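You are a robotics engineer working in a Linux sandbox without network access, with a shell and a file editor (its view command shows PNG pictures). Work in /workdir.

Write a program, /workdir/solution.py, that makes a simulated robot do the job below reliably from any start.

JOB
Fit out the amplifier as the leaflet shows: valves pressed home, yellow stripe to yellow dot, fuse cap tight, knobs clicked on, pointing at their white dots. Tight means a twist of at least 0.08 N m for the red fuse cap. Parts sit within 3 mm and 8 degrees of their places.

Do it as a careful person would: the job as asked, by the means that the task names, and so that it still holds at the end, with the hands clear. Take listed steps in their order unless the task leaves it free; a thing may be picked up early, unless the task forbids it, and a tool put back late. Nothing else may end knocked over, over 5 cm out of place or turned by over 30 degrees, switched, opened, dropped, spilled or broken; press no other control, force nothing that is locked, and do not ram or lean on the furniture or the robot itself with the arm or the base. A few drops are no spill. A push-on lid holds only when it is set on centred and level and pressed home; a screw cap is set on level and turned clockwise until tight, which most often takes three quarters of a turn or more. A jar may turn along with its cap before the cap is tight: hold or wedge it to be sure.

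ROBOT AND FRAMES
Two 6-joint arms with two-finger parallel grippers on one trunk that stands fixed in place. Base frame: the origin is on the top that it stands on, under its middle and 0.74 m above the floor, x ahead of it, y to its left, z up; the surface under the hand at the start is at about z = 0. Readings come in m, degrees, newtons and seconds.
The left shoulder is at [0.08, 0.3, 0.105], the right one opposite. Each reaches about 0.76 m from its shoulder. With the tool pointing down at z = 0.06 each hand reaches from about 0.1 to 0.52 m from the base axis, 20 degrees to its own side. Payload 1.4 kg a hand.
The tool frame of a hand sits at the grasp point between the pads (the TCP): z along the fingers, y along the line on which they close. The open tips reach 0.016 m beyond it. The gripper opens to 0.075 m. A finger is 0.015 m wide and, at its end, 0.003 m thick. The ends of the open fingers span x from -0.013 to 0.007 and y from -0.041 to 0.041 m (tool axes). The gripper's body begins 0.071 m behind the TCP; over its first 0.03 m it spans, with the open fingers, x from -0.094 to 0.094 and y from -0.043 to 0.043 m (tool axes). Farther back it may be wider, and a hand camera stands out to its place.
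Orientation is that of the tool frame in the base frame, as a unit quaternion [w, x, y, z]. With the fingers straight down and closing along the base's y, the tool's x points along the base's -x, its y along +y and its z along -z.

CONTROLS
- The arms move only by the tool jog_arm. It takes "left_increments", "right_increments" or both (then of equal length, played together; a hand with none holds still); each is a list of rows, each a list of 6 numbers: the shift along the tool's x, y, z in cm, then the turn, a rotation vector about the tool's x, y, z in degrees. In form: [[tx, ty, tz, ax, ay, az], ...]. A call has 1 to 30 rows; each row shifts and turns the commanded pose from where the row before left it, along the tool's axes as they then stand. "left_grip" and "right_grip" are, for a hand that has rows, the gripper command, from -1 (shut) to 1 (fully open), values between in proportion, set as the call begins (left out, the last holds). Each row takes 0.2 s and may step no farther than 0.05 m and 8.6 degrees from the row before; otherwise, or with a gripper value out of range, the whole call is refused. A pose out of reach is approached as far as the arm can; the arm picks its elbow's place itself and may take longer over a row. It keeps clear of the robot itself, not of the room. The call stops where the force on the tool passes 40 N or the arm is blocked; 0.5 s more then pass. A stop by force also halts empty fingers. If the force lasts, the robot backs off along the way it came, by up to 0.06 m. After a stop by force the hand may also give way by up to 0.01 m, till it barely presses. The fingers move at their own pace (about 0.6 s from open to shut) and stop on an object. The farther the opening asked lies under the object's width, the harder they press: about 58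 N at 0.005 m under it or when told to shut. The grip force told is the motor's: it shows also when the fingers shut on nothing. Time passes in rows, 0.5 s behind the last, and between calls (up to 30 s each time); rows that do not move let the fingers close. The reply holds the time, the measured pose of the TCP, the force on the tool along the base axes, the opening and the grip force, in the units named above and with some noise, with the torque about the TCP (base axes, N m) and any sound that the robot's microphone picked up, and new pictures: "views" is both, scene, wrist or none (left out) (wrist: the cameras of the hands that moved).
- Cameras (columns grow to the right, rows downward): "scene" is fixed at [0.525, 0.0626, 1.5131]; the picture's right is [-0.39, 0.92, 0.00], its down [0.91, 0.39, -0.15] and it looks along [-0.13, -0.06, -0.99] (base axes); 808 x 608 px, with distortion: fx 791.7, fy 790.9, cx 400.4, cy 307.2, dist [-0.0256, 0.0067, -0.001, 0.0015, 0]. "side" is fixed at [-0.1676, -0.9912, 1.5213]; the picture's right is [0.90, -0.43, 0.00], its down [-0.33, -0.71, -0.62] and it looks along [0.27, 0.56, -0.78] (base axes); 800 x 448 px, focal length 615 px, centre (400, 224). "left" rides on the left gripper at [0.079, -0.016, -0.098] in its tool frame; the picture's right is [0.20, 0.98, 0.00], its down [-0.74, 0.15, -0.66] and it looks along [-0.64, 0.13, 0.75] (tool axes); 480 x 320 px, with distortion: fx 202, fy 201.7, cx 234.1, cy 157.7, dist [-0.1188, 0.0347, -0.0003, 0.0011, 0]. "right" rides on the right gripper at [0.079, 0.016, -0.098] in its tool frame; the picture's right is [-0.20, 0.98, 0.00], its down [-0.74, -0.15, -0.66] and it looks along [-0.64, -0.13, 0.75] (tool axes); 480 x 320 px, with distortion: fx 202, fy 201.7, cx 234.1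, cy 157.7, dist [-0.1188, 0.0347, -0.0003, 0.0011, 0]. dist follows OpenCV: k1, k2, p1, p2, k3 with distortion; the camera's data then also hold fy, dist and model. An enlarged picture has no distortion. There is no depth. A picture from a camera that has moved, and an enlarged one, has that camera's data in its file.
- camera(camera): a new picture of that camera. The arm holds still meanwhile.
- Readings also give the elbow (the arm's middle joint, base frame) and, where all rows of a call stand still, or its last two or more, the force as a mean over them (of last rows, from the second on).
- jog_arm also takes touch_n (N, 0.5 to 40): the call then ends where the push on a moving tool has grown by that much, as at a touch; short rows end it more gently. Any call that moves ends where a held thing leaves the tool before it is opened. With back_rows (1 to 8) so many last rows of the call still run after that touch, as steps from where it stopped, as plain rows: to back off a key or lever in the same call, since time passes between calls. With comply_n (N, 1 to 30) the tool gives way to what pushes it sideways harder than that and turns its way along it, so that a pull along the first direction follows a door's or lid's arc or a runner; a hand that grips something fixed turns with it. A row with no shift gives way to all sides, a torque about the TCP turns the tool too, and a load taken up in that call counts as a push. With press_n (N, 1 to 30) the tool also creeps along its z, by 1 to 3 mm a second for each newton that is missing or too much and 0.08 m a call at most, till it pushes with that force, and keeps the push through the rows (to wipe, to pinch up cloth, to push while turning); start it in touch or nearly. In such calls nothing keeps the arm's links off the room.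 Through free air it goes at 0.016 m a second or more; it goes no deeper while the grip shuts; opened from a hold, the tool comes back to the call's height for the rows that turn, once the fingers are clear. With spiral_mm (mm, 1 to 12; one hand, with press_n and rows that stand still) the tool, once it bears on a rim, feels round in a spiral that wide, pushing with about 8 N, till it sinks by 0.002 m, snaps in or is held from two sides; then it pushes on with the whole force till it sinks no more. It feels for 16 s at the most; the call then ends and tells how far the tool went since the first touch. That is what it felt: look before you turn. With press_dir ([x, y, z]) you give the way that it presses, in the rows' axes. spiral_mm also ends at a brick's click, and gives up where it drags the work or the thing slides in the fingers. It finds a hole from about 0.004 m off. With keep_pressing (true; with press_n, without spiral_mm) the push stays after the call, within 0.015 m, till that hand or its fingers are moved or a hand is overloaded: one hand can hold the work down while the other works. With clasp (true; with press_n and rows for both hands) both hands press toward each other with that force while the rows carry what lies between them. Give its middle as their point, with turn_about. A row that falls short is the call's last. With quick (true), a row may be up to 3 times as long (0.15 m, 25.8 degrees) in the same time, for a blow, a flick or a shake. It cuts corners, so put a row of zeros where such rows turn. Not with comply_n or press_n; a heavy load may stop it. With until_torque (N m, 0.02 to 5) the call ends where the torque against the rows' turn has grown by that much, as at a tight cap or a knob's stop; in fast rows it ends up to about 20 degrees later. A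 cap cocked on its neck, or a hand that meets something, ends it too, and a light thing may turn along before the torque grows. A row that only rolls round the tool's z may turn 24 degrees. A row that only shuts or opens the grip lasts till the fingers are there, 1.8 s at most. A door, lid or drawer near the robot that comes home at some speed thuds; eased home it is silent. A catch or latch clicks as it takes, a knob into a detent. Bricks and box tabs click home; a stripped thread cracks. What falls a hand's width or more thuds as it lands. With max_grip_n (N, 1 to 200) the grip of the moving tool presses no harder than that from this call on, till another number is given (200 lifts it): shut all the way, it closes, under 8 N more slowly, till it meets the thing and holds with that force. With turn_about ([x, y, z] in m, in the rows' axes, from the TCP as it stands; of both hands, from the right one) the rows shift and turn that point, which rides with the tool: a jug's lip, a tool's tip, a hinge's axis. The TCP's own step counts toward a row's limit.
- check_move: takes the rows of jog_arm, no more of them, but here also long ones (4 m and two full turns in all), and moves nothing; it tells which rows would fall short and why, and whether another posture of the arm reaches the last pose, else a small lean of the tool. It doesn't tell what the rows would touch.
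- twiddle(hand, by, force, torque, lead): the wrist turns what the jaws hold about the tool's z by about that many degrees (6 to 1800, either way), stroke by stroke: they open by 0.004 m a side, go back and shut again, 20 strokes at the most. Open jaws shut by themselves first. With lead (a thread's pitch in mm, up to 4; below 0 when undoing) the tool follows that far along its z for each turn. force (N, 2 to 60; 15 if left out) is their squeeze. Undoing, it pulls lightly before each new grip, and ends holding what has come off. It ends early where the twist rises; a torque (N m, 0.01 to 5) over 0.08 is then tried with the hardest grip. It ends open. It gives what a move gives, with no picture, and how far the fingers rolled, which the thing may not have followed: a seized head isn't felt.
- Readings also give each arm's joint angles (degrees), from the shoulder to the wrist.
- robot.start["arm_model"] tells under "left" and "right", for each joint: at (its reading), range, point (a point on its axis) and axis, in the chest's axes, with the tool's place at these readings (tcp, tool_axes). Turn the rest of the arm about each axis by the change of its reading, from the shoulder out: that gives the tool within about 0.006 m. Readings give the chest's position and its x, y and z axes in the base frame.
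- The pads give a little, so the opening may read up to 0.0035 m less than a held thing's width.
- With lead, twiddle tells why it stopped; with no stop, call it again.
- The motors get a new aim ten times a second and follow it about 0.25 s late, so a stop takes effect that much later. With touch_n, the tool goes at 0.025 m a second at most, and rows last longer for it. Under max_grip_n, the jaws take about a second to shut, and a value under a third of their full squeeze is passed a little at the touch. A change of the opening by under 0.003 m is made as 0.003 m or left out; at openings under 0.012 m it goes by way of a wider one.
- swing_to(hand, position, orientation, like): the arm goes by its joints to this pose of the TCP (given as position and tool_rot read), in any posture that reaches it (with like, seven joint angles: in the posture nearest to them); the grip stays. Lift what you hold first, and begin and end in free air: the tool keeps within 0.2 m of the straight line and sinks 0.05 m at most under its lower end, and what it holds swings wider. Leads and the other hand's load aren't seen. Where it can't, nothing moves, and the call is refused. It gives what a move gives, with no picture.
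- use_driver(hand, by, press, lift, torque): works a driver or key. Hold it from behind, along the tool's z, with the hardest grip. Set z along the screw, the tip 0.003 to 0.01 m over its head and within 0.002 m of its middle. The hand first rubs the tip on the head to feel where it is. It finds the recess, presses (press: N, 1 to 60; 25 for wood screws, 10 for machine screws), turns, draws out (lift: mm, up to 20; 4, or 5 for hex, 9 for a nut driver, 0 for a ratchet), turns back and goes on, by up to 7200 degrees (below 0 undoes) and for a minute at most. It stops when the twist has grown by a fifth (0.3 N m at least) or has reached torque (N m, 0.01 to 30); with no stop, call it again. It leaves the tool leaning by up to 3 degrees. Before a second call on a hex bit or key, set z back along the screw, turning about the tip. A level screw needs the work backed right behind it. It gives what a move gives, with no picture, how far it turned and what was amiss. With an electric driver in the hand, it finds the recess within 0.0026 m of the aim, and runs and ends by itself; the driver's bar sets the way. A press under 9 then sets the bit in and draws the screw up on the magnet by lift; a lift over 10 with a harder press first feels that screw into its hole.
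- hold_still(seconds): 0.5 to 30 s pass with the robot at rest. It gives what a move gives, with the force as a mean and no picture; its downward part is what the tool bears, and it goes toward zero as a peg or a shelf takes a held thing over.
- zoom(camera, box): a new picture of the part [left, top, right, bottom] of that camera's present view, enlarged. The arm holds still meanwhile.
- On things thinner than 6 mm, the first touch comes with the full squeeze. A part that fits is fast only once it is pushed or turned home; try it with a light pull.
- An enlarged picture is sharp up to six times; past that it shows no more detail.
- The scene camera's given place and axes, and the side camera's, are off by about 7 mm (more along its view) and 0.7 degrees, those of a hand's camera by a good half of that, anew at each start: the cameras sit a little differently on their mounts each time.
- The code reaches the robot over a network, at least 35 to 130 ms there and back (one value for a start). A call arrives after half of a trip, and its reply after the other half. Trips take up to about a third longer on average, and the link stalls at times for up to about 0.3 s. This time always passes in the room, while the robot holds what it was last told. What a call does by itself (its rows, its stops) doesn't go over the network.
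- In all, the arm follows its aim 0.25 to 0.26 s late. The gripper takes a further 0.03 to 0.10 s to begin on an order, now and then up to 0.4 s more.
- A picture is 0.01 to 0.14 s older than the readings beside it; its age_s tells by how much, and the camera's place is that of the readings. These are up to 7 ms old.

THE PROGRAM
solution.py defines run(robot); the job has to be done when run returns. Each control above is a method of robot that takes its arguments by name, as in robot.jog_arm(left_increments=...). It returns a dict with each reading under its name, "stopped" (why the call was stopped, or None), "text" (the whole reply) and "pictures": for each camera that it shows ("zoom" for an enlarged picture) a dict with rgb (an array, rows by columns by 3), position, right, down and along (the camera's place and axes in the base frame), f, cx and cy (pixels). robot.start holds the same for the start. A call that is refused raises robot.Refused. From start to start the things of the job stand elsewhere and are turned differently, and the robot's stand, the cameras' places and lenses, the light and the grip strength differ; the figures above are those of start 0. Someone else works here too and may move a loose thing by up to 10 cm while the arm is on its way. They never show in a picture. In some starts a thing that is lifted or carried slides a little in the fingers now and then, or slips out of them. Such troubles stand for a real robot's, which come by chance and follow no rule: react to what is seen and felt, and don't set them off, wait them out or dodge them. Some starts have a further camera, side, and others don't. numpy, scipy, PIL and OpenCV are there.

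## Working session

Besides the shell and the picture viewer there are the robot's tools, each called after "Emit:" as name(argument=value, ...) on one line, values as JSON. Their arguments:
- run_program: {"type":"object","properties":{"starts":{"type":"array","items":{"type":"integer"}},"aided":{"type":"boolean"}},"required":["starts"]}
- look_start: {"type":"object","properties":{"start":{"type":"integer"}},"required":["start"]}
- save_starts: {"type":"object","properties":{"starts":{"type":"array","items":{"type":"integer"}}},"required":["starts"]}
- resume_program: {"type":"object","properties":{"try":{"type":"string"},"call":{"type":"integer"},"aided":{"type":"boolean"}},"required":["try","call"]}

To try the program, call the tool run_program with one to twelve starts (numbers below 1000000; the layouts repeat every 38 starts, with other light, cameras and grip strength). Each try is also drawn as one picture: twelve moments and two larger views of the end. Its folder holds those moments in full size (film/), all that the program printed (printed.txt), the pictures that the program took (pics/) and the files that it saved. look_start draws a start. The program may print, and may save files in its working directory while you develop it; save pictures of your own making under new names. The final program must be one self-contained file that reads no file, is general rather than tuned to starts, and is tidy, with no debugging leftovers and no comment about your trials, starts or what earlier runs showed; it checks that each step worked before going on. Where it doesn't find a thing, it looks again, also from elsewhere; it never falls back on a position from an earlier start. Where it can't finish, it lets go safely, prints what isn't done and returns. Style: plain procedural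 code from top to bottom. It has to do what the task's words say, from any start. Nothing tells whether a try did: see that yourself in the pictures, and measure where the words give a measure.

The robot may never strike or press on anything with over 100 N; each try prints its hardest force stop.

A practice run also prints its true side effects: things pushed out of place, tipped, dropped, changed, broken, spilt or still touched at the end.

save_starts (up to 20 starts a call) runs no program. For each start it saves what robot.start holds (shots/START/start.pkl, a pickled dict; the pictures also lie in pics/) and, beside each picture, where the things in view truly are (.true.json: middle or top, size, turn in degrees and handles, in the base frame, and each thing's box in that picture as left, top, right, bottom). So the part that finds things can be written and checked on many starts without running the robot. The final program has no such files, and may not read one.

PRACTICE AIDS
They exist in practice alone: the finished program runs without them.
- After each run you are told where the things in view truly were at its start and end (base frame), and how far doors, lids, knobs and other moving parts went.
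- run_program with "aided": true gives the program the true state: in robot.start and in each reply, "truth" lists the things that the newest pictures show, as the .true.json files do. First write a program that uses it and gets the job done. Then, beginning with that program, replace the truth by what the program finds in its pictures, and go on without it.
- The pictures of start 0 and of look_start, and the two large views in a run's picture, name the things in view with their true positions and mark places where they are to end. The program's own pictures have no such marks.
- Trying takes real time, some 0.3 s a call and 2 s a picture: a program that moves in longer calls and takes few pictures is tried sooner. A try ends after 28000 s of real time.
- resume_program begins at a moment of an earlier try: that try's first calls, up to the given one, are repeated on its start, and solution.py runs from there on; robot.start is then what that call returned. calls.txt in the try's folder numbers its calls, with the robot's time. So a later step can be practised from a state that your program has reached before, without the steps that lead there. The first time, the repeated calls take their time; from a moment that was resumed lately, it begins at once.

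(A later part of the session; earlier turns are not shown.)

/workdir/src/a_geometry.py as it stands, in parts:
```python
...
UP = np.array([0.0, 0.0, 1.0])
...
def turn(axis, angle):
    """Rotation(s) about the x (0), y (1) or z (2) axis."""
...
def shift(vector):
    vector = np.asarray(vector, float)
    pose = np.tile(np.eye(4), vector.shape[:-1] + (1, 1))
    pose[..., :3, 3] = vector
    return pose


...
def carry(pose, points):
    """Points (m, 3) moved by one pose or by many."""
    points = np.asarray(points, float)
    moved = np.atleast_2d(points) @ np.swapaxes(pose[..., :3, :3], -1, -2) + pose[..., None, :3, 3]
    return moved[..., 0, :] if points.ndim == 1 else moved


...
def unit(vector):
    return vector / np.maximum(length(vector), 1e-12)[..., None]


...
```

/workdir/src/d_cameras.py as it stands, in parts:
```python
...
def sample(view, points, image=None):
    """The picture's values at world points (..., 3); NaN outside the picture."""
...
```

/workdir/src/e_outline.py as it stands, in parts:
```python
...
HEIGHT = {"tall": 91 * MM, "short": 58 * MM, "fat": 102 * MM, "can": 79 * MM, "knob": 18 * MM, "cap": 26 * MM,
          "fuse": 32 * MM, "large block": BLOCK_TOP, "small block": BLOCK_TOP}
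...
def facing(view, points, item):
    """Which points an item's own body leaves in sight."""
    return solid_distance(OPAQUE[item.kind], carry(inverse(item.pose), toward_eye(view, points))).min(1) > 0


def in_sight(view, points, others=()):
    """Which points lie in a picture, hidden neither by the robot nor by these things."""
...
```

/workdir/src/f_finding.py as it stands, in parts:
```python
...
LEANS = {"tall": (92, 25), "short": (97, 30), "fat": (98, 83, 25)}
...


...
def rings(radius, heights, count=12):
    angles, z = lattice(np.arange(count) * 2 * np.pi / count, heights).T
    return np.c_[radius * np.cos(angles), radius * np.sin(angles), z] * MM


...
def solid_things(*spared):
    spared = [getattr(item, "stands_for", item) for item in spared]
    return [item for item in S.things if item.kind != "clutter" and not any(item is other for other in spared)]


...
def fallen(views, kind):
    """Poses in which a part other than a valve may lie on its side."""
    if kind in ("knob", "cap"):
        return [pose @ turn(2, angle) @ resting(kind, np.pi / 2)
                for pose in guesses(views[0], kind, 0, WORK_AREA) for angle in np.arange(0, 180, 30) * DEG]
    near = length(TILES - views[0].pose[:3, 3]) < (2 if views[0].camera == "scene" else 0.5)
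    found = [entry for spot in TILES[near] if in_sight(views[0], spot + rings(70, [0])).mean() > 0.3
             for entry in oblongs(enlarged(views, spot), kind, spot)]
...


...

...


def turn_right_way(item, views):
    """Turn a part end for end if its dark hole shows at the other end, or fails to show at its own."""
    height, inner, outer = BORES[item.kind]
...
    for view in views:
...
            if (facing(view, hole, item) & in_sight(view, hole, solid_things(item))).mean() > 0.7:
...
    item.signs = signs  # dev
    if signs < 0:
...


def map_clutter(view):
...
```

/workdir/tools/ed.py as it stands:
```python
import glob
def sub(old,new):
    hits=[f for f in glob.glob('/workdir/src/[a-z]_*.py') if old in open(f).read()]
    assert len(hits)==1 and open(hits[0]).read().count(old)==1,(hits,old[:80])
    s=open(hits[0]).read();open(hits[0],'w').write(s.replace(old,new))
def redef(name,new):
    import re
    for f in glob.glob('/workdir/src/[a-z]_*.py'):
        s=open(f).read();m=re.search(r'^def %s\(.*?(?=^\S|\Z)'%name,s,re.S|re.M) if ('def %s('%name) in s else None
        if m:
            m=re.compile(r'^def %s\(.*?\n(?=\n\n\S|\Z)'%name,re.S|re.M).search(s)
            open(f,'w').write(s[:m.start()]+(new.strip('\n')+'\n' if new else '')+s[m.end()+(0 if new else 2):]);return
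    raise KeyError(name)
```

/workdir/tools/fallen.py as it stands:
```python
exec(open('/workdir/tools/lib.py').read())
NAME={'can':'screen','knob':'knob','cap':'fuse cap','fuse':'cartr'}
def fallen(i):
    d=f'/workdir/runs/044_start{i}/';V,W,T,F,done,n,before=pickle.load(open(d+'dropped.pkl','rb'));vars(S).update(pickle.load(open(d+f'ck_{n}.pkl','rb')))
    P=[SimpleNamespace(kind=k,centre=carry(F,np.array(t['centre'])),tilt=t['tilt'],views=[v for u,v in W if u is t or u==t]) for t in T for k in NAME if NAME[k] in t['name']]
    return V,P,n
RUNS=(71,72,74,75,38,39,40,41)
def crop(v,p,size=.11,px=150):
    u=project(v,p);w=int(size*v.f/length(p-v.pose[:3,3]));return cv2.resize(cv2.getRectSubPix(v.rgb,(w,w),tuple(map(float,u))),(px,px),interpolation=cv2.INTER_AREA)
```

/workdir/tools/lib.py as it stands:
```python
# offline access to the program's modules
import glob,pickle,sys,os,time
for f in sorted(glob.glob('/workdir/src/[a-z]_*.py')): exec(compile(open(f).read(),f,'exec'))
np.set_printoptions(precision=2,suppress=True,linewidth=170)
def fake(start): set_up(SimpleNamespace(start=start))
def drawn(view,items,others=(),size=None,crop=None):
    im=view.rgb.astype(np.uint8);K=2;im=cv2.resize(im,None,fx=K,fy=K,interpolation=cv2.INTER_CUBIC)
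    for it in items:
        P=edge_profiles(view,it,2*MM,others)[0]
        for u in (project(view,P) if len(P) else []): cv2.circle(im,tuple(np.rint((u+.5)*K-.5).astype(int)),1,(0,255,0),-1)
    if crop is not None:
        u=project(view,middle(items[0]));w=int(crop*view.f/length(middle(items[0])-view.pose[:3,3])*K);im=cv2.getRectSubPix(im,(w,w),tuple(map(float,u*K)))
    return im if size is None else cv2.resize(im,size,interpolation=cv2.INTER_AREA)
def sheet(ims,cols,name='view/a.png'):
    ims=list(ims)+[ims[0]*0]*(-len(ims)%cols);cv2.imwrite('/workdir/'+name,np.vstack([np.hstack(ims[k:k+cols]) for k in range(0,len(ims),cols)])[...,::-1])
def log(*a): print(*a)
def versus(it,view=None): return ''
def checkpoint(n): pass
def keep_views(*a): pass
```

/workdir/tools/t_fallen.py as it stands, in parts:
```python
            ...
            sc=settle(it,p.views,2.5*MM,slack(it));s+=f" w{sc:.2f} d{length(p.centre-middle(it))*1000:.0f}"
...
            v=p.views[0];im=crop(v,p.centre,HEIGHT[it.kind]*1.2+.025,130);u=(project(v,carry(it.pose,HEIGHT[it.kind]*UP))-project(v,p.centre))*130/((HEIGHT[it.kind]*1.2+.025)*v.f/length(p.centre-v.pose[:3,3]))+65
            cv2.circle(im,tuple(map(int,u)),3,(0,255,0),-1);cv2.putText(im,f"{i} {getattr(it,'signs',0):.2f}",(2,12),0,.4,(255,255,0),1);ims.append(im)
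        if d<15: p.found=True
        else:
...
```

View /workdir/view/a.png

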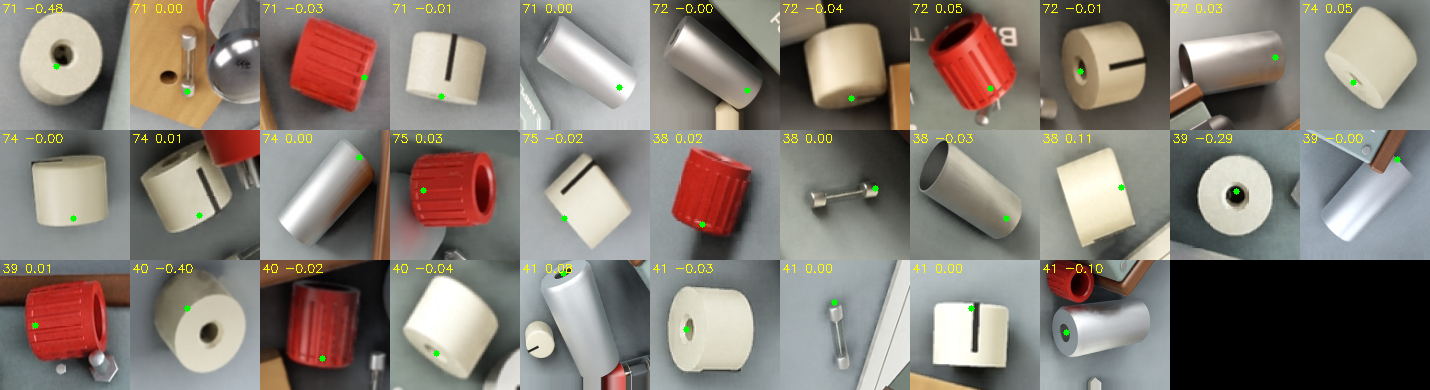

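```bash
cd /workdir; export OMP_NUM_THREADS=1 OPENBLAS_NUM_THREADS=1; grep -E "inspect fuse|LOST|SETBACK|fuse" runs/043_start66/log.txt | grep -v "scan" | tail -12 | cut -c1-150; grep -h "inspect fuse" runs/04[345]_*/log.txt | awk '{print $(NF-0)}' >/dev/null; grep -h "inspect fuse" runs/04[345]_*/log.txt | sed -E 's/.*\] ([0-9.]+) unseen.*/\1/' | sort | tr '\n' ' '
python3 - <<'E'
exec(open('/workdir/tools/ed.py').read())
sub('''BORES = {"knob": (-0.3, 1.5, 7), "cap": (-0.3, 4, 10.5), "can": (79.3, 3, 12)}  # a dark hole's height; radii in and round it
''','''BORES = {"knob": (-0.3, 3.5, 8), "cap": (-0.3, 7, 10.5), "can": (79.3, 6.5, 12)}  # a hole's height and radius; its face's
''')
redef('turn_right_way','''
def reversed_pose(kind, pose):
    return pose @ shift(HEIGHT[kind] * UP) @ turn(0, np.pi)


def turn_right_way(item, views):
    """Turn a part end for end if its dark hole shows at the other end, or fails to show at its own."""
    height, inner, outer = BORES[item.kind]
    disc, signs = np.vstack([rings(inner * share, [height]) for share in (0.3, 0.6, 0.9)]), 0.0
    for view in views:
        for pose, sign in ((item.pose, 1), (reversed_pose(item.kind, item.pose), -1)):
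            hole, face = carry(pose, disc), carry(pose, rings(outer, [height]))
            if (facing(view, hole, item) & in_sight(view, hole, solid_things(item))).mean() > 0.7:
                dark = (sample(view, hole).mean(1) < 0.75 * np.nanmedian(sample(view, face).mean(1))).mean()
                signs += sign * min(dark - 0.22, 0.22) * (pose[:3, 2] @ unit(view.pose[:3, 3] - hole[0])) ** 2
    item.signs = signs  # dev
    if signs < 0:
        item.pose, item.mark = reversed_pose(item.kind, item.pose), "unseen"
''')
sub('''    return [pose for _, pose in sorted(found, key=lambda entry: -entry[0])[:25]]
''','''    poses = [pose for _, pose in sorted(found, key=lambda entry: -entry[0])[:20]]
    return poses + [reversed_pose(kind, pose) for pose in poses if kind == "can"]
''')
E
sed -i 's|        if d<15: p.found=True|        if d<15: p.found=True\n        else:\n            im=drawn(closer(V,it),[it],(),(130,130),.12);cv2.putText(im,f"{i} F {it.kind}",(2,12),0,.4,(255,0,255),1);ims.append(im)|; s|if it.kind in BORES: turn_right_way(it,p.views);s+=f" s{it.signs:.2f}"|if it.kind in BORES: turn_right_way(it,p.views);s+=f" s{it.signs:.2f} w{refit(it,p.views,2*MM,slack(it)):.2f}"|' tools/t_fallen.py
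(python3 tools/t_fallen.py 71 72 74 75 > /tmp/o1 2>&1 &  python3 tools/t_fallen.py 38 39 40 41 > /tmp/o2 2>&1; wait); cat /tmp/o1 /tmp/o2 | tr ';|' '\n\n' | grep -E "can|Error"; python3 - <<'E'
exec(open('/workdir/tools/lib.py').read());sheet(pickle.load(open('/tmp/ims71.pkl','rb'))+pickle.load(open('/tmp/ims38.pkl','rb')),11)
E
```

```text
[454] SETBACK the tall valve does not go in
[1114] === leg fuse right cost 1.5 at [ 46.5 -27.7   2. ] lean 0 unseen tilt 10 h 32 open 20 t 2277
[1120] reach fuse right 0.69 [-2.  -0.9  0. ] | err [-0.  -0.5  0. ] lean 0/0
[1128] put fuse [329.6  47.6  56. ] lean 0 tilt 10
[1130] SETBACK the right arm stopped: stopped in row 6 (right hand): the held thing left the tool; the commanded pose is now the measured one
[1131] LOST fuse
[1156] inspect fuse 2 [(0.23)] 0.24 unseen 0 | err [-33.6 -69.2  -1. ] lean 0/90
[1163] inspect fuse 2 [(0.23)] 0.23 unseen 0 | err [-26.3 -53.2  -1. ] lean 0/90
[1269] inspect fuse 2 [(0.26)] 0.26 unseen 0 | err [-29.3 -59.1  -1. ] lean 0/90
[1351] SETBACK no fuse can be reached
[1375] inspect fuse 2 [(0.26)] 0.26 unseen 0 | err [-28.1 -64.9  -1. ] lean 0/90
[1468] inspect fuse 2 [(0.14)] 0.27 unseen 0 | err [-21.7 -50.6  -1. ] lean 0/90
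0.23 0.24 0.26 0.26 0.26 0.27 0.29 0.29 0.58 0.60 0.60 0.60 0.60 0.61 0.61 0.61 0.62 0.62 0.63 0.63 0.63 0.63 0.63 0.63 0.64 0.64 0.65 0.65 0.65 0.65 0.65 0.66 0.66 0.66 0.66 0.67 0.68 0.68  can* 0.65 L90/90 d2 w0.50 d5 s0.04 w0.50
 can* 0.64 L90/90 d1 w0.47 d0 s-0.00 w0.42
 can* 0.79 L90/89 d2 w0.71 d1 s0.00 w0.71
 can* 0.69 L90/90 d3 w0.61 d4 s0.02 w0.61 
 can* 0.66 L90/90 d2 w0.58 d3 s-0.00 w0.59
 can* 0.63 L90/89 d2 w0.65 d1 s0.00 w0.65 
 can* 0.46 L0/5 d4
 can* 0.47 L90 FALSE 
 missed [('can', 79, [294, -76, 78]), ('fuse', 90, [356, -152, 55])]
38 25 s: can* 0.76 L90/90 d1 w0.58 d2 s0.03 w0.58
 can* 0.57 L90 FALSE 
 missed [('can', 90, [656, 60, 19]), ('knob', 87, [255, -15, 12]), ('knob', 87, [259, -84, 12])]
 can* 0.69 L90/90 d1 w0.64 d1 s-0.00 w0.62
 can* 0.44 L90 FALSE 
 missed [('can', 90, [310, 136, 85]), ('fuse', 90, [290, 132, 55])]
 can 0.62 L0/0 d1
 can* 0.64 L90 FALSE 
 missed [('can', 90, [373, -366, 19]), ('fuse', 90, [410, -238, 3]), ('knob', 90, [16, -380, -728])]
 can* 0.78 L90/90 d2 w0.72 d3 s0.09 w0.72
 can* 0.73 L90/90 d1 w0.79 d2 s0.08 w0.79
```

View /workdir/view/a.png

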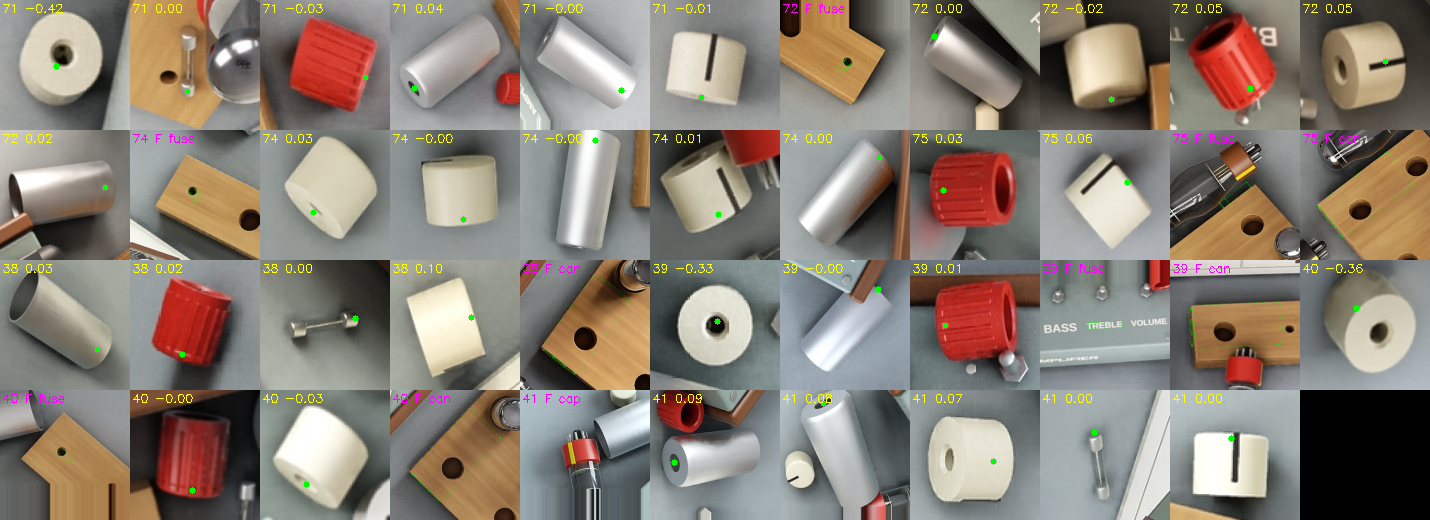

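```bash
cd /workdir; wc -l src/*.py dev/*.py
```

```text
   203 src/a_geometry.py
   184 src/b_world.py
   227 src/c_motion.py
   276 src/d_cameras.py
   205 src/e_outline.py
   408 src/f_finding.py
   262 src/g_planning.py
   134 src/h_survey.py
   431 src/i_handling.py
    46 src/y_setup.py
   111 src/z_run.py
     3 dev/_res.py
    34 dev/_x.py
    13 dev/cal.py
    53 dev/cap1.py
    20 dev/close.py
    44 dev/drop.py
     3 dev/full.py
    72 dev/harness.py
    22 dev/ins1.py
    17 dev/ins2.py
    15 dev/ins3.py
    58 dev/ins4.py
    53 dev/ins5.py
    17 dev/prep.py
    35 dev/prims.py
    12 dev/surv2.py
    18 dev/track.py
    48 dev/x1.py
    42 dev/x2.py
    28 dev/x3.py
    32 dev/x4.py
    31 dev/x5.py
    22 dev/x6.py
  3179 total
```

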